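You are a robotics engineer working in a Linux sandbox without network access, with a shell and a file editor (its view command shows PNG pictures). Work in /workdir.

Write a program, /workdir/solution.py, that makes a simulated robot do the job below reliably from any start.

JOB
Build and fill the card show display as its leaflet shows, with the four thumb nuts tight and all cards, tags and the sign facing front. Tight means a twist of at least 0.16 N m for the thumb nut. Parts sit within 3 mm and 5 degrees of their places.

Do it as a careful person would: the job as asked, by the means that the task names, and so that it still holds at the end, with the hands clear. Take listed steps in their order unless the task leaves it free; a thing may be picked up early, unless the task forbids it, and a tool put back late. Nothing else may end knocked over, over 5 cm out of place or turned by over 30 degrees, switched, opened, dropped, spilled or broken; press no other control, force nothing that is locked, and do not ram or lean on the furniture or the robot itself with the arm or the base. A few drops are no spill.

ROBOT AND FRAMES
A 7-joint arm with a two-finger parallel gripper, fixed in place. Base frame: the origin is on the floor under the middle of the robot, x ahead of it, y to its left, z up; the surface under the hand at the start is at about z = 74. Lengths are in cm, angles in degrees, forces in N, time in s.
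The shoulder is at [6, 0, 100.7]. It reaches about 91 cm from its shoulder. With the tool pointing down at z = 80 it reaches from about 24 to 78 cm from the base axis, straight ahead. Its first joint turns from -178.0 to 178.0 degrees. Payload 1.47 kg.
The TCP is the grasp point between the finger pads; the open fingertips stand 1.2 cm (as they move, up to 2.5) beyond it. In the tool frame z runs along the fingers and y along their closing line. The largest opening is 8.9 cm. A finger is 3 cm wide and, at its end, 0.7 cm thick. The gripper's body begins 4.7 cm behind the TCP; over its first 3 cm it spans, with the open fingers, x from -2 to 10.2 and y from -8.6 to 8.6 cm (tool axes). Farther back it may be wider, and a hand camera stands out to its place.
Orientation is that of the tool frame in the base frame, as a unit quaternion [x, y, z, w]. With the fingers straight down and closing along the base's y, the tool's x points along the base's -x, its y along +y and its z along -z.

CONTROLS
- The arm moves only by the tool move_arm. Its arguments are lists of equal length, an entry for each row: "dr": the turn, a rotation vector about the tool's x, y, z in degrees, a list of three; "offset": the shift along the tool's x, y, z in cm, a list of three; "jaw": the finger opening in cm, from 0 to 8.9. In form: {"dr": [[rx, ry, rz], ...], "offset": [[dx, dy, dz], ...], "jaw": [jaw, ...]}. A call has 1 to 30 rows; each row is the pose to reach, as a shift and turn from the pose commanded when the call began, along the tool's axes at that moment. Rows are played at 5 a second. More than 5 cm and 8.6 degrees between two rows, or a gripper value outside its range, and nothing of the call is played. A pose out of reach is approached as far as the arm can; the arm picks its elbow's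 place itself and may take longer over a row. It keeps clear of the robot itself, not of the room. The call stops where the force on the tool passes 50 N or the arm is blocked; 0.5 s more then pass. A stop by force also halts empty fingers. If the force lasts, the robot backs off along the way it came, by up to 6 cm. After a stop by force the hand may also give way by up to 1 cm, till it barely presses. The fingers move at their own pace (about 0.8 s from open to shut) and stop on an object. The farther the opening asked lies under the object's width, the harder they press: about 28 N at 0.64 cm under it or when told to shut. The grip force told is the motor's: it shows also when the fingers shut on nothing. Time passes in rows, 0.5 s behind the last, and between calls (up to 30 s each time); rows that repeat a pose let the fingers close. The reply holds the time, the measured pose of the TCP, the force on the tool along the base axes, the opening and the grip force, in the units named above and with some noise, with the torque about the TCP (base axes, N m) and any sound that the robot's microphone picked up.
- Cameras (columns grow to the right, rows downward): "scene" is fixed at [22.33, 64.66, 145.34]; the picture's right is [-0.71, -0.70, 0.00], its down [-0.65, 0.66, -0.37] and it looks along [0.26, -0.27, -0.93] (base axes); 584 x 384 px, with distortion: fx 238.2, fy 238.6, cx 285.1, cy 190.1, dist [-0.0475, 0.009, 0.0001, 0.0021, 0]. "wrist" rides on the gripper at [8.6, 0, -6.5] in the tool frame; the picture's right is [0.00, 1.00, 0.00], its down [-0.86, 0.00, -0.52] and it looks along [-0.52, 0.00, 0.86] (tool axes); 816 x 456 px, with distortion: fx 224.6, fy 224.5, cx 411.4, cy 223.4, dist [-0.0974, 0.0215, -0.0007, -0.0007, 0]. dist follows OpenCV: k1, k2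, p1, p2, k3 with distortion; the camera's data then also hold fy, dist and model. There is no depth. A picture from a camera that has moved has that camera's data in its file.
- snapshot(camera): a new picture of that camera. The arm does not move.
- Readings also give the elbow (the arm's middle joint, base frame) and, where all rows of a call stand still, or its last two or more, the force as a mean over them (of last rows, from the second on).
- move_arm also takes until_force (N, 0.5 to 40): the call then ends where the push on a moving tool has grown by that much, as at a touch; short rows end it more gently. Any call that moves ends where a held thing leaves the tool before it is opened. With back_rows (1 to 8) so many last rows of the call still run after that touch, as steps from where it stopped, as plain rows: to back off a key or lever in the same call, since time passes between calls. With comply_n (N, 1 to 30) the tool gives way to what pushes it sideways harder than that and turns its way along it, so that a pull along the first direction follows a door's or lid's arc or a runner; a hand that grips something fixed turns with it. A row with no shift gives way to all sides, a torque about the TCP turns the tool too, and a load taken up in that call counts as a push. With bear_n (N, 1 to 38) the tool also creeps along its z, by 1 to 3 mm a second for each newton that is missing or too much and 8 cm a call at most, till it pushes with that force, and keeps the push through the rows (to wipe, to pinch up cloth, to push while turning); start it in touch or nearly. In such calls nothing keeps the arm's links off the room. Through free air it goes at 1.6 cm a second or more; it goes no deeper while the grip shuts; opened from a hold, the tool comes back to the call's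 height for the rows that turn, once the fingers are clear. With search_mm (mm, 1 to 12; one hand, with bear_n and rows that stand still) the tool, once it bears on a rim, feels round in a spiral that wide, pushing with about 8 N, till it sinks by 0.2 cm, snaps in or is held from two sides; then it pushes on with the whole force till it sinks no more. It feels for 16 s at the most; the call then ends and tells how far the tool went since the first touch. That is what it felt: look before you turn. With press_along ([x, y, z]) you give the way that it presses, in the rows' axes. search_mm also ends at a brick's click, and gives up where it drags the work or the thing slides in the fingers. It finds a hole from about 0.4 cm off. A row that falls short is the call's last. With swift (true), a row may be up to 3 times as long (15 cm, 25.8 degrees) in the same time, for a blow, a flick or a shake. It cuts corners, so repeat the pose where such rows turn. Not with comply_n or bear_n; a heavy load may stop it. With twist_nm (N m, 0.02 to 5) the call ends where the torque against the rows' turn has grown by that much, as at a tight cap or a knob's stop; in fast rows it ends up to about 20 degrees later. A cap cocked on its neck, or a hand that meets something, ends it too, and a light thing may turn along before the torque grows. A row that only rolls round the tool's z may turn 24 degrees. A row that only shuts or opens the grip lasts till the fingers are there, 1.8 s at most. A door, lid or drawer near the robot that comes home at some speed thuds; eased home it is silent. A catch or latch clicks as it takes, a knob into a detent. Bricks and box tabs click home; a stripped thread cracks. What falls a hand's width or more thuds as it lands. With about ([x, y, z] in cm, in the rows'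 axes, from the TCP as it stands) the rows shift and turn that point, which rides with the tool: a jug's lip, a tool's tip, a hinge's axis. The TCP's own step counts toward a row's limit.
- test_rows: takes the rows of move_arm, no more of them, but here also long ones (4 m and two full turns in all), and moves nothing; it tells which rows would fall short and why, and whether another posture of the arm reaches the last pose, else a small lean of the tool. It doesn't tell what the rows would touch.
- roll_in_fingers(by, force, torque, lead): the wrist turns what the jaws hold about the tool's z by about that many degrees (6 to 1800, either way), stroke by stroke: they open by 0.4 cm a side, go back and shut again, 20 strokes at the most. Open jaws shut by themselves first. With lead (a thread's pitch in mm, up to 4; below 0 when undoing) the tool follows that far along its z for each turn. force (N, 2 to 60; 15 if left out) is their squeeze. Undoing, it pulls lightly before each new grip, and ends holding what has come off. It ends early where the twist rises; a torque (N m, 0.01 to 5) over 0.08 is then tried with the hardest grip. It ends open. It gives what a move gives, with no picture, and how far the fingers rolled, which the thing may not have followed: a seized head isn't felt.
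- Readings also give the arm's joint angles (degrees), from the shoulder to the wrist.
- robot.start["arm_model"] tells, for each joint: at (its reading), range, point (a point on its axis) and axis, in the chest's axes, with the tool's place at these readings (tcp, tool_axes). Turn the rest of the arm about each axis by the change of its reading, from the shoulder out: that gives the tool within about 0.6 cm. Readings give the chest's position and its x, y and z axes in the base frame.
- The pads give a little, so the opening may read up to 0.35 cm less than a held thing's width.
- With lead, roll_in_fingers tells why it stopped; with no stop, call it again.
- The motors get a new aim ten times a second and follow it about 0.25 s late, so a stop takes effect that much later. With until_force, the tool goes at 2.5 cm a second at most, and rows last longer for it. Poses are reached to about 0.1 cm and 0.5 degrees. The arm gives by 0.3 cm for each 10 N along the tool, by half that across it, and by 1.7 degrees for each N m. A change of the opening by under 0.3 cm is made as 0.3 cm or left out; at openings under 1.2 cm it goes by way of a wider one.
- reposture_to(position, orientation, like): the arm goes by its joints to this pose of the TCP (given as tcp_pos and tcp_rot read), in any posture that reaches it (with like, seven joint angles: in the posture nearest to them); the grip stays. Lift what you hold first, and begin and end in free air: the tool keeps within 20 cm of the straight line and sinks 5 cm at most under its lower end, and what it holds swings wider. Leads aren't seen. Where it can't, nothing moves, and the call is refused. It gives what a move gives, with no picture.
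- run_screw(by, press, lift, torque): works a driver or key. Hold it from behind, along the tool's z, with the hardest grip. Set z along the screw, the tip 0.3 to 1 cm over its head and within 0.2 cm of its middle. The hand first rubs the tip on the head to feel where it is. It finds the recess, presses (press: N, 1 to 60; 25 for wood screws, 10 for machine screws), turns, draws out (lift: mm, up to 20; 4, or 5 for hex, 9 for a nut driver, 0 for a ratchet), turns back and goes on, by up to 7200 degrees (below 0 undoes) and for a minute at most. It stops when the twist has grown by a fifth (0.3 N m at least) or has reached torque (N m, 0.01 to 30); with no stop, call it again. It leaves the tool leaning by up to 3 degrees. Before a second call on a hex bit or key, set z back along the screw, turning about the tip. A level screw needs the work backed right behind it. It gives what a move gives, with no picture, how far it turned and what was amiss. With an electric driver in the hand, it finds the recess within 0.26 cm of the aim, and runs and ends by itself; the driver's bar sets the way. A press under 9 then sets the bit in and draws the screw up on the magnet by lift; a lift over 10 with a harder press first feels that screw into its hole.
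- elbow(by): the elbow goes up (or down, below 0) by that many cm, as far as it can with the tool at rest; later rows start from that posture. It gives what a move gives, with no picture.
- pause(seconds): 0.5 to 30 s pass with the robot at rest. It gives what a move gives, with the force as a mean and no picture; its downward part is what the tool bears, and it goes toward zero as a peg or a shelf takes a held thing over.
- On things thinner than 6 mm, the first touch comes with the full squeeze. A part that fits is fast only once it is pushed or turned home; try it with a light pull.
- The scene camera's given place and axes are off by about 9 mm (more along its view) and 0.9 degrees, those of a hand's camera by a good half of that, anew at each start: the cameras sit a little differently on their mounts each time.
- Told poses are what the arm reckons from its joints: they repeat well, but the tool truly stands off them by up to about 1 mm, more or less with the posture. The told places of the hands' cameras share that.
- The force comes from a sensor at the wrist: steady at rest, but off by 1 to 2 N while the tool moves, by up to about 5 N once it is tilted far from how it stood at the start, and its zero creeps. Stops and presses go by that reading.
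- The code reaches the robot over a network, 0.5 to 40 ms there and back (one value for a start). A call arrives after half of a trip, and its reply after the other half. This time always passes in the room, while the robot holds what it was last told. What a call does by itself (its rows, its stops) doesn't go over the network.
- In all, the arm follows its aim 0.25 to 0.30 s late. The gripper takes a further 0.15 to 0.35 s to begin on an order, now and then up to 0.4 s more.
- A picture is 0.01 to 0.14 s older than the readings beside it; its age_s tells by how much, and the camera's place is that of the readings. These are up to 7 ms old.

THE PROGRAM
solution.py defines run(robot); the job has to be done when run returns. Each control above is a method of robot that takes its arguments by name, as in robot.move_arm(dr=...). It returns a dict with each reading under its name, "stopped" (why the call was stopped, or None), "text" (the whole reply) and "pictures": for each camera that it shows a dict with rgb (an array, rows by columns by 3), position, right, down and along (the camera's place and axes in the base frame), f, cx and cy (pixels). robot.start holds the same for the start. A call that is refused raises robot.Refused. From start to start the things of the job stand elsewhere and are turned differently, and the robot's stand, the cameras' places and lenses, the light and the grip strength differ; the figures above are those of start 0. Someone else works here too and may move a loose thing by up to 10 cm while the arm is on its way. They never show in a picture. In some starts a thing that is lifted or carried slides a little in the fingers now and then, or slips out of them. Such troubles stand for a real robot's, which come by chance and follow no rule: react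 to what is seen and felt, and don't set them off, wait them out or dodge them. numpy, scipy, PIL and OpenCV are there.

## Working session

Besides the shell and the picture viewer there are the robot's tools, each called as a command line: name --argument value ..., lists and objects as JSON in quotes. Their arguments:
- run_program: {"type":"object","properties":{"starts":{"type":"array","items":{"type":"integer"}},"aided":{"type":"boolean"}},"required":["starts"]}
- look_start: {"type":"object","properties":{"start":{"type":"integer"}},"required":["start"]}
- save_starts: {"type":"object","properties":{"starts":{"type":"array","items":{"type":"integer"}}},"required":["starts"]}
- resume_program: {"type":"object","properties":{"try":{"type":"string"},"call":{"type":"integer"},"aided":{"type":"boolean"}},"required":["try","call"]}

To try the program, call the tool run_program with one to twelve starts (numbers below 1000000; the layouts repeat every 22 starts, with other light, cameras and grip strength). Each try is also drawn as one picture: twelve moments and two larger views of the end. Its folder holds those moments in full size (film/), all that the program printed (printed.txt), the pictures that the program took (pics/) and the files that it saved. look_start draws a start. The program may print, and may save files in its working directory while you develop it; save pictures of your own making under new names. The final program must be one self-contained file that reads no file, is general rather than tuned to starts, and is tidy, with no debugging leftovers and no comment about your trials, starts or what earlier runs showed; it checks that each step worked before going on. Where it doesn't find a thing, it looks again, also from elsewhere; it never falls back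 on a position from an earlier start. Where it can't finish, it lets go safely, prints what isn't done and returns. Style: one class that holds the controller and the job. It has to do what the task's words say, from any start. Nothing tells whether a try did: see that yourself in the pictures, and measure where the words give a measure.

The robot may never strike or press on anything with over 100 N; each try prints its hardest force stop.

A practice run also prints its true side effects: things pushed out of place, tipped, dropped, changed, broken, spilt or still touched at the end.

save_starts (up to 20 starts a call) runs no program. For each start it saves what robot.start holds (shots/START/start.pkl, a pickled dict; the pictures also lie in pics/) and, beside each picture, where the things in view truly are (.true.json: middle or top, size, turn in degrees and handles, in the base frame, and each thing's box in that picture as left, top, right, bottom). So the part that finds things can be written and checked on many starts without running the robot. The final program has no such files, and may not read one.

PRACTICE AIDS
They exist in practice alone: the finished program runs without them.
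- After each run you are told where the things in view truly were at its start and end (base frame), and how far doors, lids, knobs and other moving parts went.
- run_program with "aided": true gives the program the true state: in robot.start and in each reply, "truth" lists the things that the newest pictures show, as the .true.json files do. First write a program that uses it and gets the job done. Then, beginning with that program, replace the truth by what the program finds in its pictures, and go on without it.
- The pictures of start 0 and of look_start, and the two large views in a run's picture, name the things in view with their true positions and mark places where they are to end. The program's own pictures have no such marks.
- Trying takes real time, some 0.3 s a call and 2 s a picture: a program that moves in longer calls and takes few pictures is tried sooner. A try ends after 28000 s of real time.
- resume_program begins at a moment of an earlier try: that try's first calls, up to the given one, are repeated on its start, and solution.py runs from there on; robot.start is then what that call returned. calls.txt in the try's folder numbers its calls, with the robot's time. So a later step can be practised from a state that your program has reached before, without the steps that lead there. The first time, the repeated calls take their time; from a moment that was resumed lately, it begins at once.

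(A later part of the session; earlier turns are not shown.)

```bash
cd /workdir; cat src/10_head.py src/20_shapes.py src/30_motion.py
```

```text
"""Builds and fills the card show display as its leaflet shows.

Lengths are in cm, angles in degrees, poses are 4 x 4 matrices. Every part is a small model of
edges and boxes. Its origin is the middle of its foot, x runs along it, z is up, and its front
faces -y. The models are fitted to pictures of the hand camera, both where the parts stand and
while they are held, so each part is aimed at its seat from what one picture shows of the two.
"""
import contextlib
import itertools
from types import SimpleNamespace

import cv2
import numpy as np
from numpy.linalg import inv, norm
from scipy import fft
from scipy.optimize import linear_sum_assignment
from scipy.spatial.transform import Rotation

X, Y, Z = np.eye(3)
TROUBLES = (RuntimeError, ValueError, LookupError)

# The robot. Span and fold bound the wrist's distance from the shoulder.
OPEN = 8.9
ARM_SPAN = 64.0
ARM_FOLD = 24.0
STEEP = 35.0
SURVEY_HEIGHT = 110.0
FINGER_EDGES = (
    ((1.4, 0.25, -0.03), (1.4, 0.85, -0.03), (0, 0, 1)),
    ((-1.1, 0.0, -0.15), (1.0, 0.0, -0.17), (0, -1, 0)),
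    ((-1.42, 0.0, -0.4), (-1.42, 0.0, -3.4), (0, -1, 0)),
    ((1.4, 0.84, -0.2), (1.4, 0.84, -1.5), (0, 1, 0)),
    ((1.4, 0.94, -2.0), (1.4, 0.95, -3.8), (0, 1, 0)),
)

# The kit's measures; holders are places on the trays.
TABLE = 74.0
TRAY_TOP = 0.9
PLINTH_TOP = 2.2
LEAFLET_LEAN = 28.5
STATIONS = ("plinth", "card tray", "kit tray")
FLAT = ("card", "tag", "sign")
SIZES = {
    "plinth": (30.0, 20.0, 2.2), "side": (9.0, 1.2, 7.6), "rail": (28.4, 2.8, 2.2),
    "nut": (2.5, 2.5, 1.5), "card": (8.0, 0.6, 13.6), "tag": (3.4, 0.3, 4.2), "sign": (11.0, 0.3, 3.0),
}
STUDS = ((-3.0, 3.6), (3.0, 7.6))
STUD_LENGTH = 3.2
STUD_SPAN = 12.8
HOLDERS = {
    "card": [(-6.2, -11.5 + 4.6 * i) for i in range(6)], "tag": [(5.8, -11.5 + 6.0 * i) for i in range(3)],
    "sign": [(5.6, 8.5)], "side": [(-2.0, -7.0), (-2.0, 7.0)],
}
HOLDER_DEPTH = {"side": 1.2, "card": 1.6, "tag": 1.2, "sign": 1.2}
COLOURS = {
    "red card": (135, 48, 43), "blue card": (37, 47, 85), "yellow card": (149, 127, 29),
    "green card": (49, 102, 55), "purple card": (85, 55, 115), "orange card": (128, 73, 35),
    "teal tag": (65, 115, 95), "pink tag": (183, 115, 125), "white tag": (178, 168, 152),
    "sign": (178, 165, 124), "side": (42, 38, 32), "rail": (138, 120, 82), "nut": (141, 112, 48),
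}

# What tells how a flat part is turned: the shares of its height, front and back, that bear print or a card's colour.
LEVELS = np.linspace(0.08, 0.92, 29)
PRINT = {"tag": ((0.35, 0.87), (0.0, 0.0)), "sign": ((0.48, 0.9), (0.0, 0.0)), "card": ((0.15, 0.95), (0.68, 0.8))}
CARD_TINT = ((0.38, 0.79), (0.66, 0.79))
PAPER = 190.0

# Taking hold: the fingertips' height, the axes and boxes that the jaws may span, and how far a part may lie rolled.
GRIP_HEIGHT = {"tag": 1.7, "sign": 1.5}
GRIP_AXES = {"side": (0, 1), "rail": (1,), "nut": (0,), "card": (0, 1), "tag": (0, 1, 2), "sign": (1, 2)}
CORES = {"nut": ((-1.25, -0.5, 0.5), (1.25, 0.5, 1.5)), "side": ((1.5, -0.6, 3.6), (4.5, 0.6, 7.6))}
LYING = {"nut": (0.0, 48.0, 90.0, 180.0), "rail": (0.0, 90.0, -90.0, 180.0)}

# Fitting in: how high over its seat a part meets its slot or stud, how low it counts as home, and where to feel.
ENTRY = {"side": 1.4, "rail": 3.2, "nut": 1.0, "card": 1.6, "tag": 1.0, "sign": 1.0}
HOME = {"rail": 1.0, "nut": 0.75}
RIM_ASIDE = {"side": 0.8, "nut": 0.55, "card": 0.7, "tag": 0.7, "sign": 0.7}
TAPS = sorted(itertools.product(0.12 * np.arange(5, -6, -1), (0.0, 0.1, -0.1, 0.2, -0.2)),
              key=lambda tap: np.hypot(tap[0] / 0.15, tap[1] / 0.1))
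RAIL_TAPS = sorted(itertools.product(0.12 * np.arange(3, -4, -1), (0.0, 0.1, -0.1), (0.0, 0.4, -0.4)),
                   key=lambda tap: norm(np.divide(tap, (0.15, 0.1, 0.38))))[:25]
EDGE_TAPS = [(0.0, 0.12 * step) for step in sorted(range(-8, 9), key=abs)]
NUT_TWIST = 0.22
PROOF_TWIST = 0.18

# The slots' play lets flat parts lean: where they are left, what is good, and what will still do.
PLAY = 0.12
RESTING_LEAN = {"card": 0.1, "tag": 1.1, "sign": 1.1}
GOOD_LEAN = {"card": 1.15, "tag": 2.6, "sign": 1.7}
LEAN_LIMIT = {"card": 2.1, "tag": 3.8, "sign": 3.2}

# The leaflet's steps: the part, its kind, what carries it, and its x and y there.
STEPS = (
    ("left side", "side", "plinth", -STUD_SPAN, 4.2),
    ("right side", "side", "plinth", STUD_SPAN, 4.2),
    ("lower rail", "rail", "plinth", 0.0, 1.2),
    ("lower left nut", "nut", "lower rail", -STUD_SPAN, 0.0),
    ("lower right nut", "nut", "lower rail", STUD_SPAN, 0.0),
    ("upper rail", "rail", "plinth", 0.0, 7.2),
    ("upper left nut", "nut", "upper rail", -STUD_SPAN, 0.0),
    ("upper right nut", "nut", "upper rail", STUD_SPAN, 0.0),
    ("white tag", "tag", "plinth", 0.0, -4.5),
    ("pink tag", "tag", "lower rail", 0.0, 0.0),
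    ("teal tag", "tag", "upper rail", 0.0, 0.0),
    ("sign", "sign", "plinth", 0.0, -8.2),
    ("blue card", "card", "plinth", 6.5, -4.5),
    ("red card", "card", "plinth", -6.5, -4.5),
    ("green card", "card", "lower rail", 6.5, 0.0),
    ("yellow card", "card", "lower rail", -6.5, 0.0),
    ("orange card", "card", "upper rail", 6.5, 0.0),
    ("purple card", "card", "upper rail", -6.5, 0.0),
)


class DisplayBuilder:
    """The controller and the job. A step that can't go on raises RuntimeError."""

    def __init__(self, robot):
        self.robot = robot
        self.now = robot.start
        self.jaw = OPEN
        self.table = TABLE
        self.shapes = self.make_shapes()
        self.things = []
        self.named = {}
        self.held = None
        self.lost = None
        self.grip = None
        self.width = 0.0
        self.detour = None
        self.unreached = []
        self.disturbed = False
        self.mount_error = np.eye(4)
        self.dice = np.random.default_rng(1)
        self.read_arm(robot.start)
        self.aim = self.tool()
        self.view = self.make_view(robot.start["pictures"]["wrist"])
        self.mount = inv(self.tool()) @ self.view.told

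    # ------------------------------------------------------------------ poses

    @staticmethod
    def pose(x=0.0, y=0.0, z=0.0, yaw=0.0, pitch=0.0, roll=0.0):
        matrix = np.eye(4)
        matrix[:3, :3] = Rotation.from_euler("ZYX", [yaw, pitch, roll], degrees=True).as_matrix()
        matrix[:3, 3] = x, y, z
        return matrix

    @staticmethod
    def twists(steps):
        """Poses for rows of a shift and a rotation vector."""
        steps = np.asarray(steps, float)
        matrices = np.tile(np.eye(4), steps.shape[:-1] + (1, 1))
        matrices[..., :3, :3] = Rotation.from_rotvec(steps[..., 3:], degrees=True).as_matrix()
        matrices[..., :3, 3] = steps[..., :3]
        return matrices

    @staticmethod
    def between(start, goal):
        """The shift and the rotation vector from one pose to another, in the first one's axes."""
        step = inv(start) @ goal
        return np.r_[step[:3, 3], Rotation.from_matrix(step[:3, :3]).as_rotvec(degrees=True)]

    @staticmethod
    def carry(pose, points):
        return points @ pose[:3, :3].T + pose[:3, 3]

    @staticmethod
    def shifted(pose, shift):
        moved = pose.copy()
        moved[:3, 3] += shift
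        return moved

    @staticmethod
    def wrap(angle):
        return (angle + 180.0) % 360.0 - 180.0

    @staticmethod
    def yaw_of(pose):
        return np.degrees(np.arctan2(pose[1, 0], pose[0, 0]))

    def hand(self, point, heading, tilt=0.0):
        """A tool pose that points down, the camera facing heading; tilt lifts the camera."""
        return self.pose(*point, heading, tilt) @ self.pose(pitch=180.0)

    @staticmethod
    def lean(tool):
        return np.degrees(np.arccos(np.clip(-tool[..., 2, 2], -1.0, 1.0)))

    @staticmethod
    def heading_of(tool):
        return np.degrees(np.arctan2(-tool[0, 1], tool[1, 1]))

    # ------------------------------------------------------------------ models
    # An edge sample is a row of: point, direction, the normals of its two faces, the widths of
    # these faces, and 1 where the first face is known to be the brighter side.

    @staticmethod
    def line(start, end, first, second, widths, bright=0.0):
        """Samples along a straight edge."""
        start, end = np.array(start, float), np.array(end, float)
        length = norm(end - start)
        count = int(np.clip(length / 0.3, 1, 8 + length))
        along = 0.5 + ((np.arange(count) + 0.5) / count - 0.5) * max(0.3, 1.0 - 0.2 / length)
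        rest = np.r_[(end - start) / length, first, second, widths, bright]
        return np.c_[start + along[:, None] * (end - start), np.tile(rest, (count, 1))]

    def box_edges(self, low, high):
        corners, size, axes = np.array([low, high], float), np.subtract(high, low), np.eye(3)
        edges = []
        for along, a, b in itertools.product(range(3), (0, 1), (0, 1)):
            i, j = (along + 1) % 3, (along + 2) % 3
            ends = corners.copy()
            ends[:, i], ends[:, j] = corners[a, i], corners[b, j]
            edges.append(self.line(*ends, axes[i] * (2 * a - 1), axes[j] * (2 * b - 1),
                                   (size[j], size[i])))
        return np.vstack(edges)

    def slot_edges(self, x, y, z, length, width):
        middle, edges = np.array([x, y, z]), []
        for along, across in ((length * X / 2, width * Y / 2), (width * Y / 2, length * X / 2)):
            for side in (across, -across):
                edges.append(self.line(middle + side - along, middle + side + along, Z,
                                       -side / norm(side), (9.0, 9.0), 1.0))
        return np.vstack(edges)

    @staticmethod
    def ring_edges(x, z, radius, count, up=1.0, hole=False):
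        angles = np.linspace(0.0, 2 * np.pi, count, endpoint=False)
        out = np.c_[np.cos(angles), np.sin(angles), np.zeros(count)]
        return np.c_[out * radius + [x, 0.0, z], np.cross(Z, out), np.tile(up * Z, (count, 1)),
                     -out if hole else out,
                     np.tile([9.0, 9.0, 1.0] if hole else [radius, 1.0, 0.0], (count, 1))]

    def side_edges(self):
        outline = [(-4.5, 0.0), (-4.5, 3.6), (1.5, 3.6), (1.5, 7.6), (4.5, 7.6), (4.5, 0.0)]
        corners = np.array([(x, 0.0, z) for x, z in outline])
        runs = np.roll(corners, -1, axis=0) - corners
        lengths = norm(runs, axis=1)
        normals = np.cross(runs, Y) / lengths[:, None]
        edges = []
        for i, corner in enumerate(corners):
            for face in (Y, -Y):
                edges.append(self.line(corner + 0.6 * face, corner + runs[i] + 0.6 * face,
                                       normals[i], face, (1.2, 3.0)))
            if i != 2:
                edges.append(self.line(corner - 0.6 * Y, corner + 0.6 * Y, normals[i],
                                       normals[i - 1], (lengths[i], lengths[i - 1])))
        return np.vstack(edges)

    def make_shapes(self):
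        """Each kind's edges, solid boxes and round posts (x, y, z, height, radius)."""
        def block(size, x=0.0, y=0.0, z=0.0):
            return (x - size[0] / 2, y - size[1] / 2, z), (x + size[0] / 2, y + size[1] / 2, z + size[2])

        def shape(boxes, more=(), posts=(), outline=None):
            edges = [self.box_edges(*box) for box in boxes] if outline is None else [outline]
            return SimpleNamespace(edges=np.vstack(edges + list(more)), posts=np.reshape(posts, (-1, 5)),
                                   boxes=np.array(boxes, float))

        def row(y):
            return [self.slot_edges(x, y, 2.2, length, width)
                    for x, length, width in ((-6.5, 8.14, 0.74), (0.0, 3.54, 0.42), (6.5, 8.14, 0.74))]

        shapes = {kind: shape([block(SIZES[kind])]) for kind in ("card", "tag", "sign")}
        shapes["plinth"] = shape(
            [block(SIZES["plinth"])],
            row(-4.5) + [self.slot_edges(0.0, -8.2, 2.2, 11.14, 0.42)]
            + [self.slot_edges(x, 4.2, 2.2, 1.3, 9.1) for x in (-STUD_SPAN, STUD_SPAN)])
        shapes["rail"] = shape(
            [block(SIZES["rail"])],
            row(0.0) + [self.ring_edges(x, z, 0.37, 12, up, True)
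                        for x in (-STUD_SPAN, STUD_SPAN) for z, up in ((2.2, 1.0), (0.0, -1.0))])
        shapes["side"] = shape(
            [block((9.0, 1.2, 3.6)), block((3.0, 1.2, 7.6), 3.0)]
            + [block((0.5, 0.5, STUD_LENGTH), x, z=z) for x, z in STUDS],
            posts=[(x, 0.0, z, STUD_LENGTH, 0.29) for x, z in STUDS], outline=self.side_edges())
        shapes["nut"] = shape(
            [block((1.8, 1.8, 1.0), z=0.5), block((1.15, 1.15, 0.5))],
            [self.ring_edges(0.0, 0.5, 1.25, 28, -1.0), self.ring_edges(0.0, 0.0, 0.8, 20, -1.0),
             self.ring_edges(0.0, 1.5, 0.3, 14, hole=True), self.ring_edges(0.0, 0.0, 0.3, 14, -1.0, True)],
            posts=[(0.0, 0.0, 0.5, 1.0, 1.25), (0.0, 0.0, 0.0, 0.5, 0.8)],
            outline=self.ring_edges(0.0, 1.5, 1.25, 28))
        board = block((24.0, 30.0, TRAY_TOP))
        shapes["kit tray"] = shape(
            [board] + [block((2.8, 10.6, 1.2), x, y, TRAY_TOP) for x, y in HOLDERS["side"]])
        shapes["card tray"] = shape(
            [board, block((10.0, 27.0, 1.6), -6.2, 0.0, TRAY_TOP),
             block((12.4, 1.9, 1.2), *HOLDERS["sign"][0], TRAY_TOP)]
            + [block((5.0, 1.9, 1.2), x, y, TRAY_TOP) for x, y in HOLDERS["tag"]],
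            [self.slot_edges(x, y, TRAY_TOP + 1.6, 8.2, 0.8) for x, y in HOLDERS["card"]])
        shapes["leaflet"] = shape([block((42.4, 0.1, 30.0))])
        return shapes

    @staticmethod
    def fingertip(opening):
        """How far the fingertips stand beyond the TCP; the fingers swing on 5.5 cm links."""
        return np.sqrt(5.5 ** 2 - (opening / 2 - 0.9) ** 2) - 3.0

    def hand_boxes(self, opening):
        """The fingers, their links, the body, the wrist and, last, the camera, in the tool's axes."""
        tip, half = self.fingertip(opening), opening / 2
        boxes = []
        for wide, thick, back, front in ((1.5, 0.85, tip - 1.9, tip), (1.5, 1.15, tip - 3.9, tip - 1.7),
                                         (1.9, 2.0, tip - 5.6, tip - 3.8), (1.9, 3.2, -5.0, tip - 5.2),
                                         (1.5, min(5.1, 8.6 - half), -7.7, -3.7)):
            boxes.append(((-wide, half, back), (wide, half + thick, front)))
            boxes.append(((-wide, -half - thick, back), (wide, -half, front)))
        return np.array(boxes + [((-2.0, -4.0, -7.0), (4.0, 4.0, -4.7)),
                                 ((-3.9, -5.6, -15.0), (3.9, 5.6, -6.9)),
                                 ((-4.8, -4.8, -29.0), (4.8, 4.8, -15.0)),
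                                 ((4.0, -2.8, -11.0), (10.6, 2.8, -4.7))])

    def fingers(self, view):
        """The outline of the open fingers, as a thing; they are darker than what lies behind."""
        origin, edges = np.array([0.0, view.opening / 2, self.fingertip(view.opening)]), []
        for (start, end, outward), side in itertools.product(FINGER_EDGES, ((1, 1, 1), (1, -1, 1))):
< truncated lines 318-357 >
... self.shapes[kind].edges[:, :3])
        return self.shifted(pose, -np.r_[(points.min(0) + points.max(0))[:2] / 2, points[:, 2].min()])

    def relocate(self, thing, pose):
        """Gives a thing a new pose; what it carries goes along."""
        for part in self.carried(thing):
            part.pose = pose @ inv(thing.pose) @ part.pose
        thing.pose = pose

    def add_thing(self, thing, name=None):
        self.things.append(thing)
        if name:
            thing.name = name
            self.named[name] = thing
        return thing

    def standing(self, *but):
        """The things that are neither in the hand nor lost."""
        return [t for t in self.things if all(t is not other for other in (self.held, self.lost, *but))]

    def solids(self, placed):
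        """Middles, axes and half sizes of the boxes of some (boxes, pose) pairs."""
        middles = np.vstack([self.carry(pose, boxes.mean(1)) for boxes, pose in placed])
        axes = np.vstack([np.tile(pose[:3, :3], (len(boxes), 1, 1)) for boxes, pose in placed])
        halves = np.vstack([(boxes[:, 1] - boxes[:, 0]) / 2 for boxes, _ in placed])
        return middles, axes, halves

    def gaps(self, tools, placed, world):
        """For each tool pose, the least gap between boxes that ride with it and boxes that stand."""
        own, (middle, axes, half) = self.solids(placed), self.solids(world)
        gaps = []
        for tool in tools:
            own_axes = tool[:3, :3] @ own[1]
            apart = middle[None] - self.carry(tool, own[0])[:, None]
            cosines = np.abs(own_axes.transpose(0, 2, 1)[:, None] @ axes[None])
            first = np.abs(apart @ own_axes) - own[2][:, None] - (cosines * half[:, None]).sum(3)
            second = (np.abs(apart.transpose(1, 0, 2) @ axes).transpose(1, 0, 2) - half
                      - (cosines * own[2][:, None, :, None]).sum(2))
            gaps.append(np.maximum(first.max(2), second.max(2)).min())
        return np.array(gaps)

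    def world(self, *but):
        """The boxes and poses of the table and of the things that stand."""
        slab = np.array([((-150.0, -150.0, -9.0), (150.0, 150.0, 0.0))])
        return [(t.shape.boxes, t.pose) for t in self.standing(*but)] + [(slab, self.pose(z=self.table))]

    def room(self, part, poses, world=None):
        """The least gap between a part, at each of some poses, and the other things."""
        return self.gaps(poses, [(part.shape.boxes, np.eye(4))], world or self.world(part))

    def clearance(self, tools, opening, load=None, but=()):
        """The least gap between the hand with its load (boxes, grip) and the known things."""
        return self.gaps(tools, [(self.hand_boxes(opening), np.eye(4))] + ([load] if load else []), self.world(*but))

    # ------------------------------------------------------------------ the arm

    def read_arm(self, start):
        """Takes the arm's joints and axes from its model."""
        model, chest = start["arm_model"], np.eye(4)
        chest[:3, :3], chest[:3, 3] = np.transpose(start["chest axes"]), start["chest position"]
        self.rest_angles = np.array(model["at"], float)
        self.joint_points = self.carry(chest, np.array(model["point"], float))
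        self.joint_axes = np.array(model["axis"], float) @ chest[:3, :3].T
        self.joint_axes /= norm(self.joint_axes, axis=1)[:, None]
        tool = self.pose(*model["tcp"])
        tool[:3, :3] = Rotation.from_matrix(np.transpose(model["tool_axes"])).as_matrix()
        self.rest_tool = chest @ tool
        self.shoulder = self.joint_points[1]
        wrist = self.carry(inv(self.rest_tool), self.joint_points[5])
        self.wrist_back, self.wrist_aside = -wrist[2], norm(wrist[:2])

    def forward(self, angles):
        """The tool's pose at these joint angles, and its change per radian of each joint."""
        turns = Rotation.from_rotvec(self.joint_axes * (angles - self.rest_angles)[:, None],
                                     degrees=True).as_matrix()
        chain, points, axes = np.eye(4), [], []
        for turn, point, axis in zip(turns, self.joint_points, self.joint_axes):
            points.append(self.carry(chain, point))
            axes.append(chain[:3, :3] @ axis)
            link = np.eye(4)
            link[:3, :3], link[:3, 3] = turn, point - turn @ point
            chain = chain @ link
        tool, axes = chain @ self.rest_tool, np.array(axes)
        return tool, np.vstack([np.cross(axes, tool[:3, 3] - np.array(points)).T, 30.0 * axes.T])

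    def posture(self, tool):
        """Joint angles for a tool pose with the elbow up, or None."""
        if self.stretch(tool) > ARM_SPAN:
            return None
        angles = np.array([self.bearing(tool), 12.0, 0.0, 105.0, 0.0, 80.0, self.wrist_roll(tool)])
        ease = np.array([1.0, 1.0, 0.05, 1.0, 1.0, 1.0, 1.0])
        for _ in range(60):
            reached, slopes = self.forward(angles)
            turn = Rotation.from_matrix(tool[:3, :3] @ reached[:3, :3].T).as_rotvec()
            miss = np.r_[tool[:3, 3] - reached[:3, 3], 30.0 * turn]
            if norm(miss) < 0.05:
                return self.wrap(angles)
            slopes = slopes * ease
            step = np.degrees(ease * (slopes.T @ np.linalg.solve(slopes @ slopes.T + np.eye(6), miss)))
            angles = angles + step * min(1.0, 15.0 / np.abs(step).max())
            angles[3] = np.clip(angles[3], 30.0, 175.0)
        return None

    def stretch(self, tool):
        """How far the wrist is from the shoulder at a tool pose."""
        x, y, z = (self.shoulder - tool[:3, 3]) @ tool[:3, :3]
        return np.hypot(np.hypot(x, y) - self.wrist_aside, z + self.wrist_back)

    def bearing(self, pose):
        x, y = pose[:2, 3] - self.shoulder[:2]
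        return np.degrees(np.arctan2(y, x))

    def distance(self, pose):
        return norm(pose[:2, 3] - self.shoulder[:2])

    def around(self, bearing, distance, height):
        angle = np.radians(bearing)
        return np.r_[self.shoulder[:2] + distance * np.array([np.cos(angle), np.sin(angle)]), height]

    def wrist_roll(self, tool):
        """About what the last joint reads at a tool pose; it is 0 with the camera facing in."""
        return self.wrap(self.bearing(tool) - self.heading_of(tool) - 180.0)

    def within_reach(self, tool, span=ARM_SPAN - 0.5):
        """The pose, drawn in toward the robot as far as the arm needs."""
        inward = -(self.around(self.bearing(tool), 1.0, 0.0) - self.around(0.0, 0.0, 0.0))
        while self.stretch(tool) > span and self.distance(tool) > 25.0:
            tool = self.shifted(tool, 0.25 * inward)
        return tool

    # ------------------------------------------------------------------ motion

    def tool(self):
        pose = self.pose(*self.now["tcp_pos"])
        pose[:3, :3] = Rotation.from_quat(self.now["tcp_rot"]).as_matrix()
        return pose

    def opening(self):
        return self.now["gripper_width"]

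    def call(self, control, **arguments):
        """Uses one of the robot's controls and keeps its readings."""
        try:
            reply = getattr(self.robot, control)(**arguments)
        except self.robot.Refused as refusal:
            raise RuntimeError(f"{control} was refused: {refusal}") from refusal
        if "tcp_pos" in reply:
            self.now = reply
        if control not in ("move_arm", "pause", "snapshot"):
            self.aim = self.tool()
        return reply

    def rows(self, steps, **options):
        """Plays rows of a shift and a turn; tells whether something stopped them.

        The joints stick a little, so the commanded pose (aim) is reckoned from the rows and only
        drawn part of the way toward each reading.
        """
        steps = np.asarray(steps, float)
        reply = self.call("move_arm", offset=steps[:, :3].tolist(), dr=steps[:, 3:].tolist(),
                          jaw=[float(self.jaw)] * len(steps), **options)
        self.aim = self.aim @ self.twists(steps[-1])
        lag = self.between(self.aim, self.tool())
        lost = reply["stopped"] or norm(lag[:3]) > 0.25 or norm(lag[3:]) > 1.0
        self.aim = self.aim @ self.twists(lag * (1.0 if lost else 0.35))
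        if self.held is not None and (self.opening() < self.width / 2 or "left the tool" in (reply["stopped"] or "")):
            self.held.pose, self.lost, self.held = self.tool() @ self.grip, self.held, None
            raise RuntimeError("it slipped out of the fingers")
        return bool(reply["stopped"])

    def follow(self, way, **options):
        """Moves through closely spaced poses; tells whether something stopped the arm."""
        way = list(way) + [way[-1]]
        while way:
            start, steps = self.aim, []
            while way and len(steps) < 30:
                step = self.between(start, way[0])
                last = steps[-1] if steps else np.zeros(6)
                if steps and norm(step[3:]) > 150.0:
                    break
                excess = max(norm((step - last)[:3]) / 4.5, norm((step - last)[3:]) / 8.2)
                if excess > 1.0:
                    step = last + (step - last) / np.ceil(excess)
                else:
                    way.pop(0)
                steps.append(step)
            if self.rows(steps, **options):
                return True
            if way and norm(self.between(self.tool(), start @ self.twists(steps[-1]))[:3]) > 5.0:
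                return True
        return False

    def straight(self, start, goal, pace=2.0):
        step = self.between(start, goal)
        count = int(np.ceil(max(norm(step[:3]) / pace, norm(step[3:]) / 6.0, 1.0)))
        return list(start @ self.twists(np.outer(np.arange(1, count + 1) / count, step)))

    def move(self, goal, pace=2.0, **options):
        return self.follow(self.straight(self.aim, goal, pace), **options)

    def home_in(self, goal, shift=0.07, turn=0.35):
        """Moves a short way through free air, till the tool reads close to its goal."""
        for _ in range(4):
            miss = self.between(self.tool(), goal)
            if norm(miss[:3]) < shift and norm(miss[3:]) < turn:
                return
            if self.move(goal, until_force=7.0):
                raise RuntimeError("the hand met something")
        if norm(self.between(self.tool(), goal)[:3]) > 0.4:
            self.unreached.append(goal)
            raise RuntimeError("the arm doesn't reach its goal")

    def slide(self, shift, pace, **options):
        return self.move(self.shifted(self.aim, shift), pace, **options)

    def set_jaw(self, opening):
        self.jaw = opening
        self.rows(np.zeros((2, 6)))

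    def load(self):
        return None if self.held is None else (self.held.shape.boxes, self.grip)

    def arc(self, start, goal, turn):
        """Poses round the robot from start to goal while the heading changes by turn.

        A hand that leans steeply is put upright for the turn.
        """
        if max(self.lean(start), self.lean(goal)) > STEEP and abs(turn) > 30.0:
            first, last = (self.hand(p[:3, 3], self.heading_of(p)) for p in (start, goal))
            return self.straight(start, first) + self.arc(first, last, turn) + self.straight(last, goal)
        ends = np.array([[self.bearing(p), self.distance(p), p[2, 3]] for p in (start, goal)])
        heading = self.heading_of(start)
        lean = self.pose(yaw=-heading) @ self.shifted(start, -start[:3, 3])
        last_lean = self.pose(yaw=-heading - turn) @ self.shifted(goal, -goal[:3, 3])
        tip = self.between(lean, last_lean)
        length = norm((ends[1] - ends[0]) * [np.radians(ends[:, 1].max()), 1.0, 1.0])
        count = int(np.ceil(max(length / 3.0, (abs(turn) + norm(tip)) / 7.0, 1.0)))
        return [self.pose(*self.around(*(ends[0] + part * (ends[1] - ends[0]))), heading + part * turn)
                @ lean @ self.twists(part * tip) for part in np.arange(1, count + 1) / count]

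    def route(self, goal):
        """The simplest way to goal that keeps the hand and its load clear of the known things."""
        start, angles = self.aim, self.posture(goal)
        if angles is None:
            raise RuntimeError("a place is out of reach")
        rolls = [joint + self.wrap(self.wrist_roll(tool) - joint)
                 for tool, joint in ((start, self.now["joint angles"][6]), (goal, angles[6]))]
        turn = self.bearing(goal) - self.bearing(start) - (rolls[1] - rolls[0])
        opening = max(self.jaw, self.opening())
        end_gaps = self.clearance([start, goal], opening, self.load())
        options = itertools.product((0.0, 4.0, 9.0, 14.0, 20.0, 26.0), *[(0.0, 7.0, -7.0, 14.0, -14.0)] * 2)
        best = None
        for rise, *asides in sorted(options, key=lambda o: o[0] + 1.5 * (abs(o[1]) + abs(o[2]))):
            height = max(start[2, 3], goal[2, 3]) + rise
            if height > 122.0 and rise:
                continue
            first, last = [self.shifted(tool, aside * self.pose(yaw=self.heading_of(tool))[:3, 0])
                           for tool, aside in zip((start, goal), asides)]
            stops = [start, first] + [self.shifted(p, (height - p[2, 3]) * Z) for p in (first, last)]
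            stops = [start] + [self.within_reach(p, ARM_SPAN) for p in stops[1:] + [last]] + [goal]
            way = []
            for leg, (a, b) in enumerate(zip(stops, stops[1:])):
                if leg == 2:
                    way += self.arc(a, b, turn)
                elif norm(a - b) > 0.01:
                    way += self.straight(a, b, 2.5) + [b] * (leg < 2)
            way = [self.within_reach(p, ARM_SPAN) for p in way]
            points = np.array([p[:3, 3] for p in way])
            wanted = np.minimum.reduce([np.full(len(way), 2.0)] + [
                gap - 0.15 + 0.1 * norm(points - tool[:3, 3], axis=1)
                for gap, tool in zip(end_gaps, (start, goal))])
            gaps = self.clearance(way, opening, self.load())
            lack = (wanted - gaps).max()
            if lack <= 0.0:
                return way
            if gaps.min() > min(0.5, end_gaps.min() - 0.15) and (best is None or lack < best[0]):
                best = lack, way
        if best is None:
            raise RuntimeError("no free way to the next place")
        return best[1]

    def travel(self, goal):
        if self.follow(self.route(goal)):
            raise RuntimeError("the arm was stopped on its way")
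        self.home_in(goal, 0.25, 1.0)

    def unwind(self, bearing):
        """Puts the arm in its plain elbow-up posture, high above the table."""
        start = self.tool()
        self.move(self.within_reach(self.shifted(start, max(0.0, SURVEY_HEIGHT - start[2, 3]) * Z)), 3.0)
        goal = self.hand(self.around(bearing, 50.0, SURVEY_HEIGHT), bearing + 180.0, 20.0)
        self.call("reposture_to", position=goal[:3, 3].tolist(), like=self.posture(goal).tolist(),
                  orientation=Rotation.from_matrix(goal[:3, :3]).as_quat().tolist())
```

```bash
cd /workdir; sed -n 120,170p src/20_shapes.py; cat src/40_vision.py
```

```text
    def fingers(self, view):
        """The outline of the open fingers, as a thing; they are darker than what lies behind."""
        origin, edges = np.array([0.0, view.opening / 2, self.fingertip(view.opening)]), []
        for (start, end, outward), side in itertools.product(FINGER_EDGES, ((1, 1, 1), (1, -1, 1))):
            edges.append(self.line((origin + start) * side, (origin + end) * side, X,
                                   np.multiply(outward, side), (9.0, 9.0), -1.0))
        shape = SimpleNamespace(edges=np.vstack(edges), posts=[], boxes=None)
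        return SimpleNamespace(shape=shape, pose=view.tool)

    def new_thing(self, kind, pose, name=None):
        return SimpleNamespace(kind=kind, shape=self.shapes[kind], pose=pose, name=name,
                               carrier=None, members=(), loose=False, doubtful=False)

    @staticmethod
    def probe(thing):
        """A stand-in for a thing, to try poses with."""
        return SimpleNamespace(**{**vars(thing), "members": (thing, *thing.members)})

    def carried(self, thing):
        """All that a thing carries, directly or not."""
        parts = [t for t in self.standing() if t.carrier is thing]
        return parts + [other for part in parts for other in self.carried(part)]

    def joined(self, placed):
        """One shape from some (shape, pose) pairs that stand square to each other."""
        edges, boxes, posts = [], [], []
        for shape, pose in placed:
            turned = (shape.edges[:, 3:12].reshape(-1, 3, 3) @ pose[:3, :3].T).reshape(-1, 9)
            edges.append(np.c_[self.carry(pose, shape.edges[:, :3]), turned, shape.edges[:, 12:]])
            boxes.append(np.sort(self.carry(pose, shape.boxes), axis=1))
            posts.append(np.c_[self.carry(pose, shape.posts[:, :3]), shape.posts[:, 3:]])
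        return SimpleNamespace(edges=np.vstack(edges), boxes=np.vstack(boxes), posts=np.vstack(posts))

    def group(self, thing, parts):
        """A thing and some parts on it, as one rigid thing."""
        whole = self.new_thing(thing.kind, thing.pose)
        whole.members = [thing] + parts
        whole.shape = self.joined([(member.shape, inv(thing.pose) @ member.pose) for member in whole.members])
        return whole

    def stood(self, kind, **turn):
        """The pose, so turned, in which a kind of part stands over the origin."""
        pose = self.pose(**turn)
        points = self.carry(pose, self.shapes[kind].edges[:, :3])
        return self.shifted(pose, -np.r_[(points.min(0) + points.max(0))[:2] / 2, points[:, 2].min()])

    def relocate(self, thing, pose):
        """Gives a thing a new pose; what it carries goes along."""
        for part in self.carried(thing):
            part.pose = pose @ inv(thing.pose) @ part.pose
    # ------------------------------------------------------------------ pictures

    def look(self):
        """A picture of the hand camera, taken at rest."""
        self.call("pause", seconds=0.5)
        return self.make_view(self.call("snapshot", camera="wrist")["pictures"]["wrist"])

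    def make_view(self, picture):
        """A picture with its camera, its noise level and the hand as it then stood."""
        told = self.pose(*picture["position"])
        told[:3, :3] = Rotation.from_matrix(
            np.transpose([picture[axis] for axis in ("right", "down", "along")])).as_matrix()
        image = cv2.GaussianBlur(np.asarray(picture["rgb"], np.float32), (0, 0), 0.6)
        grain = np.median(norm(image[1:, ::4] - image[:-1, ::4], axis=2))
        return SimpleNamespace(
            told=told, image=image, faint=max(4.0, 2.2 * grain), edge_maps={},
            focal=np.array([picture["f"], picture.get("fy", picture["f"])]),
            middle=np.array([picture["cx"], picture["cy"]]) - 0.5, dist=picture.get("dist", np.zeros(5)),
            tool=self.tool(), opening=self.opening(), held=self.held, grip=self.grip)

    def camera(self, view):
        return view.told @ self.mount_error

    def project(self, view, points):
        """Pixels of points; those beside or behind the camera land far outside the picture."""
        local = self.carry(inv(self.camera(view)), points)
        depth = np.maximum(local[..., 2], 1e-6)
        x, y = local[..., 0] / depth, local[..., 1] / depth
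        k1, k2, p1, p2, k3 = view.dist
        r2 = np.minimum(x * x + y * y, 5.0)
        scale = 1.0 + r2 * (k1 + r2 * (k2 + r2 * k3))
        bent = np.stack([x * scale + 2 * p1 * x * y + p2 * (r2 + 2 * x * x),
                         y * scale + p1 * (r2 + 2 * y * y) + 2 * p2 * x * y], -1)
        return np.where((r2 < 5.0)[..., None], bent * view.focal + view.middle, -1e4)

    @staticmethod
    def sample(image, pixels):
        pixels = np.asarray(pixels, np.float32)
        return cv2.remap(image, pixels[..., 0], pixels[..., 1], cv2.INTER_LINEAR)

    def hidden(self, view, points, thing):
        """Which points the hand, the thing itself or other known things hide."""
        placed = [(self.hand_boxes(view.opening)[:-1], view.tool), (thing.shape.boxes, thing.pose)]
        placed += [(t.shape.boxes, view.tool @ view.grip if t is view.held else t.pose)
                   for t in self.things if all(t is not own for own in (thing, self.lost, *thing.members))]
        middle, axes, half = self.solids(placed)
        half = half - 0.03
        half[:len(placed[0][0])] += [0.15, 0.06, 0.15]
        eye = np.einsum("bki,bk->bi", axes, self.camera(view)[:3, 3] - middle)[:, None]
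        rays = (points[None] - middle[:, None]) @ axes - eye
        rays[np.abs(rays) < 1e-9] = 1e-9
        near, far = (-half[:, None] - eye) / rays, (half[:, None] - eye) / rays
        enter, leave = np.minimum(near, far).max(2), np.maximum(near, far).min(2)
        return ((enter < leave) & (enter < 1.0) & (enter > 0.0)).any(0)

    def seen_edges(self, thing, view):
        """A thing's edge samples that a view shows: points, pixels, normals and bright sides."""
        eye = self.carry(inv(thing.pose), self.camera(view)[:3, 3])
        edges = [thing.shape.edges]
        for *foot, height, radius in thing.shape.posts:
            toward = (eye - foot) * [1.0, 1.0, 0.0]
            span = max(norm(toward), 1.01 * radius)
            toward, cosine = toward / span, radius / span
            for side in (1.0, -1.0):
                rim = foot + radius * (cosine * toward
                                       + side * np.sqrt(1 - cosine ** 2) * np.cross(Z, toward))
                edges.append(self.line(rim, rim + height * Z, toward, -toward, (9.0, 9.0)))
        edges = np.vstack(edges)
        sight = eye - edges[:, :3]
        span = norm(sight, axis=1)
        facing = np.c_[(sight * edges[:, 6:9]).sum(1), (sight * edges[:, 9:12]).sum(1)] / span[:, None]
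        thin = (facing * edges[:, 12:14]).min(1) * view.focal[0] / span < 2.5
        endwise = np.abs((sight * edges[:, 3:6]).sum(1)) / span > 0.985
        edges = edges[(facing.max(1) > 0.02) & ~((facing.min(1) > 0.0) & thin) & ~endwise]
        points = self.carry(thing.pose, edges[:, :3])
        pixels = self.project(view, points)
        keep = ((pixels > 4.0) & (pixels < np.array(view.image.shape[1::-1]) - 5.0)).all(1)
        if thing.shape.boxes is not None:
            keep[keep] = ~self.hidden(view, points[keep], thing)
        edges, points, pixels = edges[keep], points[keep], pixels[keep]
        along = self.project(view, points + 0.01 * edges[:, 3:6] @ thing.pose[:3, :3].T) - pixels
        normals = along[:, ::-1] * [-1.0, 1.0] / np.maximum(norm(along, axis=1), 1e-9)[:, None]
        outward = self.project(view, points + 0.01 * edges[:, 9:12] @ thing.pose[:3, :3].T) - pixels
        return points, pixels, normals, -np.sign((outward * normals).sum(1)) * edges[:, 14]

    def nearest_edges(self, view, pixels, normals, bright, radius):
        """How far along each normal the picture has an edge, and that edge's contrast."""
        steps = np.arange(-radius - 1.0, radius + 1.01, 0.25)
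        lines = pixels[:, None] + steps[None, :, None] * normals[:, None]
        along = (normals[:, ::-1] * [-1.0, 1.0])[:, None]
        profiles = sum(self.sample(view.image, lines + k * along) for k in (-1.0, 0.0, 1.0)) / 3.0
        slopes, steps = profiles[:, 4:] - profiles[:, :-4], steps[2:-2]
        contrast = norm(slopes, axis=2) * (slopes.sum(2) * bright[:, None] >= 0.0)
        inner = contrast[:, 1:-1]
        peaks = inner * ((inner >= contrast[:, 2:]) & (inner > contrast[:, :-2]))
        best = (np.sqrt(peaks) * np.exp(-0.85 * (steps[1:-1] / radius) ** 2)).argmax(1)
        index = np.arange(len(best))
        before, peak, after = (contrast[index, best + k] for k in range(3))
        nudge = np.clip(0.5 * (before - after) / np.minimum(before - 2 * peak + after, -1e-6), -0.5, 0.5)
        return steps[best + 1] + 0.25 * nudge, peaks[index, best]

    @staticmethod
    def edge_field(image, faint, blur):
        """Edge strength (at most 1) and doubled edge direction, as two channels."""
        gx, gy = (cv2.Sobel(image, cv2.CV_32F, *order, scale=0.125) for order in ((1, 0), (0, 1)))
        xx, yy, xy = (cv2.GaussianBlur(product.sum(2), (0, 0), 0.7) for product in (gx * gx, gy * gy, gx * gy))
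        field = np.dstack([xx - yy, 2 * xy]) / (xx + yy + (1.5 * faint) ** 2)[..., None]
        return cv2.GaussianBlur(field.astype(np.float32), (0, 0), blur)

    # ------------------------------------------------------------------ fitting

    def sweep(self, thing, views, reach, count, about=None, blur=1.0):
        """Moves a thing to the best pose on a grid of shifts and turns of the frame about."""
        about = thing.pose if about is None else about
        grid = [np.linspace(-r, r, n) if r else [0.0] for r, n in zip(reach, count)]
        steps = np.stack(np.meshgrid(*grid, indexing="ij"), -1).reshape(-1, 6)
        moves = about @ self.twists(steps) @ inv(about)
        score, total = np.zeros(len(moves)), 1
        for view in views:
            points, _, normals, _ = self.seen_edges(thing, view)
            skip = 1 + len(points) // 150
            points, normals = points[::skip], normals[::skip]
            if blur not in view.edge_maps:
                view.edge_maps[blur] = self.edge_field(view.image, view.faint, blur)
            doubled = np.c_[normals[:, 0] ** 2 - normals[:, 1] ** 2, 2 * normals.prod(1)]
            total += len(points)
            for first in range(0, len(moves) * bool(len(points)), 2000):
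                part = moves[first:first + 2000]
                moved = points @ part[:, :3, :3].transpose(0, 2, 1) + part[:, None, :3, 3]
                found = self.sample(view.edge_maps[blur], self.project(view, moved))
                score[first:first + 2000] += (found * doubled).sum((1, 2))
        score = score / total - 0.01 * norm(steps / np.maximum(reach, 1e-6), axis=1)
        thing.pose = moves[score.argmax()] @ thing.pose

    def fit(self, thing, views, spread, about=None, radii=(2.5, 1.5, 1.5), calibrate=False):
        """Fits a thing's pose to its edges; spread is how far it may be off in the frame about.

        With calibrate, the camera's place on its mount is fitted along, at last to the fingers too.
        """
        about = thing.pose.copy() if about is None else about
        spread = np.r_[spread, [0.5] * 3 * calibrate, [0.3] * 3 * calibrate]
        first_pose, first_error, state = thing.pose, self.mount_error, np.zeros(len(spread))
        for radius in radii:
            slopes, misses, weights = [np.zeros((0, len(state)))], [[]], [[]]
            subjects = [(thing, view) for view in views]
            subjects += [(self.fingers(view), view) for view in views if calibrate and radius < 4.5]
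            for subject, view in subjects:
                points, pixels, normals, bright = self.seen_edges(subject, view)
                if not len(points):
                    continue
                offsets, contrast = self.nearest_edges(view, pixels, normals, bright, radius)
                pull = np.stack([((self.project(view, points + 0.01 * axis) - pixels) * normals).sum(1)
                                 for axis in (X, Y, Z)], 1) / 0.01
                columns = []
                for frame, sign in [(about, subject is thing)] + [(self.camera(view), -1.0)] * calibrate:
                    local, arm = sign * pull @ frame[:3, :3], self.carry(inv(frame), points)
                    columns += [local, np.radians(np.cross(arm, local))]
                slopes.append(np.hstack(columns))
                misses.append(offsets)
                weights.append((contrast > view.faint) * np.minimum(1.0, contrast / 25.0)
                               / (0.6 if subject is thing else 0.3) ** 2)
            slopes, misses, weights = np.vstack(slopes), np.hstack(misses), np.hstack(weights)
            step = np.zeros(len(state))
            for softness in (0.6, 0.35, 0.25):
                trust = weights / (1.0 + ((misses - slopes @ step) / (softness * radius)) ** 2)
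                step = np.linalg.solve(slopes.T @ (slopes * trust[:, None]) + np.diag(spread ** -2.0),
                                       slopes.T @ (trust * misses) - state / spread ** 2)
            state += step
            thing.pose = about @ self.twists(state[:6]) @ inv(about) @ first_pose
            if calibrate:
                self.mount_error = first_error @ self.twists(state[6:])
        return self.support(thing, views)

    def support(self, thing, views, crosswise=False):
        """The share of a thing's visible edges that the pictures bear out.

        With crosswise, only the edges count that fix the thing along its length.
        """
        if crosswise:
            edges, thing = thing.shape.edges, self.probe(thing)
            thing.shape = SimpleNamespace(**{**vars(thing.shape), "edges": edges[np.abs(edges[:, 3]) < 0.7]})
        found, total = 0.0, 0
        for view in views:
            points, pixels, normals, bright = self.seen_edges(thing, view)
            if len(points):
                offsets, contrast = self.nearest_edges(view, pixels, normals, bright, 1.5)
                _, other = self.nearest_edges(view, pixels, normals[:, ::-1] * [-1.0, 1.0], 0.0 * bright, 0.5)
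                found += ((np.abs(offsets) < 0.8) & (contrast > np.maximum(view.faint, 1.5 * other))).sum()
                total += len(points)
        return found / max(total, 5 if crosswise else 20)

    def spots(self, shape, foot, views, middle, radius, turns, cell, count):
        """The likeliest poses of a shape that stands at height foot, from its tops' edges."""
        level = shape.edges[np.abs(shape.edges[:, 5]) < 0.1]
        tops = {top: level[np.abs(level[:, 2] - top) < 0.01]
                for top in (shape.boxes[0, 1, 2], shape.boxes[:, 1, 2].max())}
        tops = {top: edges for top, edges in tops.items() if len(edges)}
        size = fft.next_fast_len(int(2 * (radius + norm(level[:, :2], axis=1).max()) / cell) + 2)
        ticks = (np.arange(2 * size) - size - 0.5) * cell / 2
        spectra = {}
        for (number, view), top in itertools.product(enumerate(views), tops):
            pixels = self.project(view, np.stack(np.broadcast_arrays(
                middle[0] + ticks[None], middle[1] + ticks[:, None], foot + top), -1))
            inside = self.sample(np.ones(view.image.shape[:2], np.float32), pixels) > 0.99
            field = self.edge_field(self.sample(view.image, pixels), view.faint, 1.2)
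            field *= cv2.erode(inside.astype(np.uint8), np.ones((9, 9), np.uint8))[..., None]
            field = cv2.resize(field, (size, size), interpolation=cv2.INTER_AREA)
            spectra[number, top] = fft.fft2(field[..., 0] + 1j * field[..., 1])
        best, best_turn = np.full((size, size), -1.0), np.zeros((size, size))
        for turn in turns:
            turned, templates = self.pose(yaw=turn)[:2, :2].T, {}
            for top, edges in tops.items():
                cells = np.rint(edges[:, :2] @ turned / cell).astype(int) % size
                template = np.zeros((size, size), np.complex64)
                np.add.at(template, (cells[:, 1], cells[:, 0]), -((edges[:, 3:5] @ turned) @ [1, 1j]) ** 2)
                templates[top] = np.conj(fft.fft2(template))
            for number in range(len(views)):
                score = fft.ifft2(sum(spectra[number, top] * templates[top] for top in tops)).real
                best_turn[score > best] = turn
                best = np.maximum(best, score)
        ticks = (np.arange(size) - size / 2) * cell
        best[np.hypot(ticks[None], ticks[:, None]) > radius] = -1.0
        poses = []
        for _ in range(count):
            row, column = np.unravel_index(best.argmax(), best.shape)
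            poses.append(self.pose(middle[0] + ticks[column], middle[1] + ticks[row], foot,
                                   best_turn[row, column]))
            best[np.hypot(ticks[None] - ticks[column], ticks[:, None] - ticks[row]) < 5 * cell] = -1.0
        return poses

    def settle(self, thing, views, slack=0.6, turn=3.0):
        """Refits an upright thing that is within slack and turn of where it is thought to be."""
        count = 2 * int(np.ceil(slack / 0.15)) + 1
        self.sweep(thing, views, (slack, slack, 0, 0, 0, turn), (count, count, 1, 1, 1, 2 * int(turn) + 1))
        return self.fit(thing, views, (0.3, 0.3, 0.04, 0.1, 0.1, 2.0))
```

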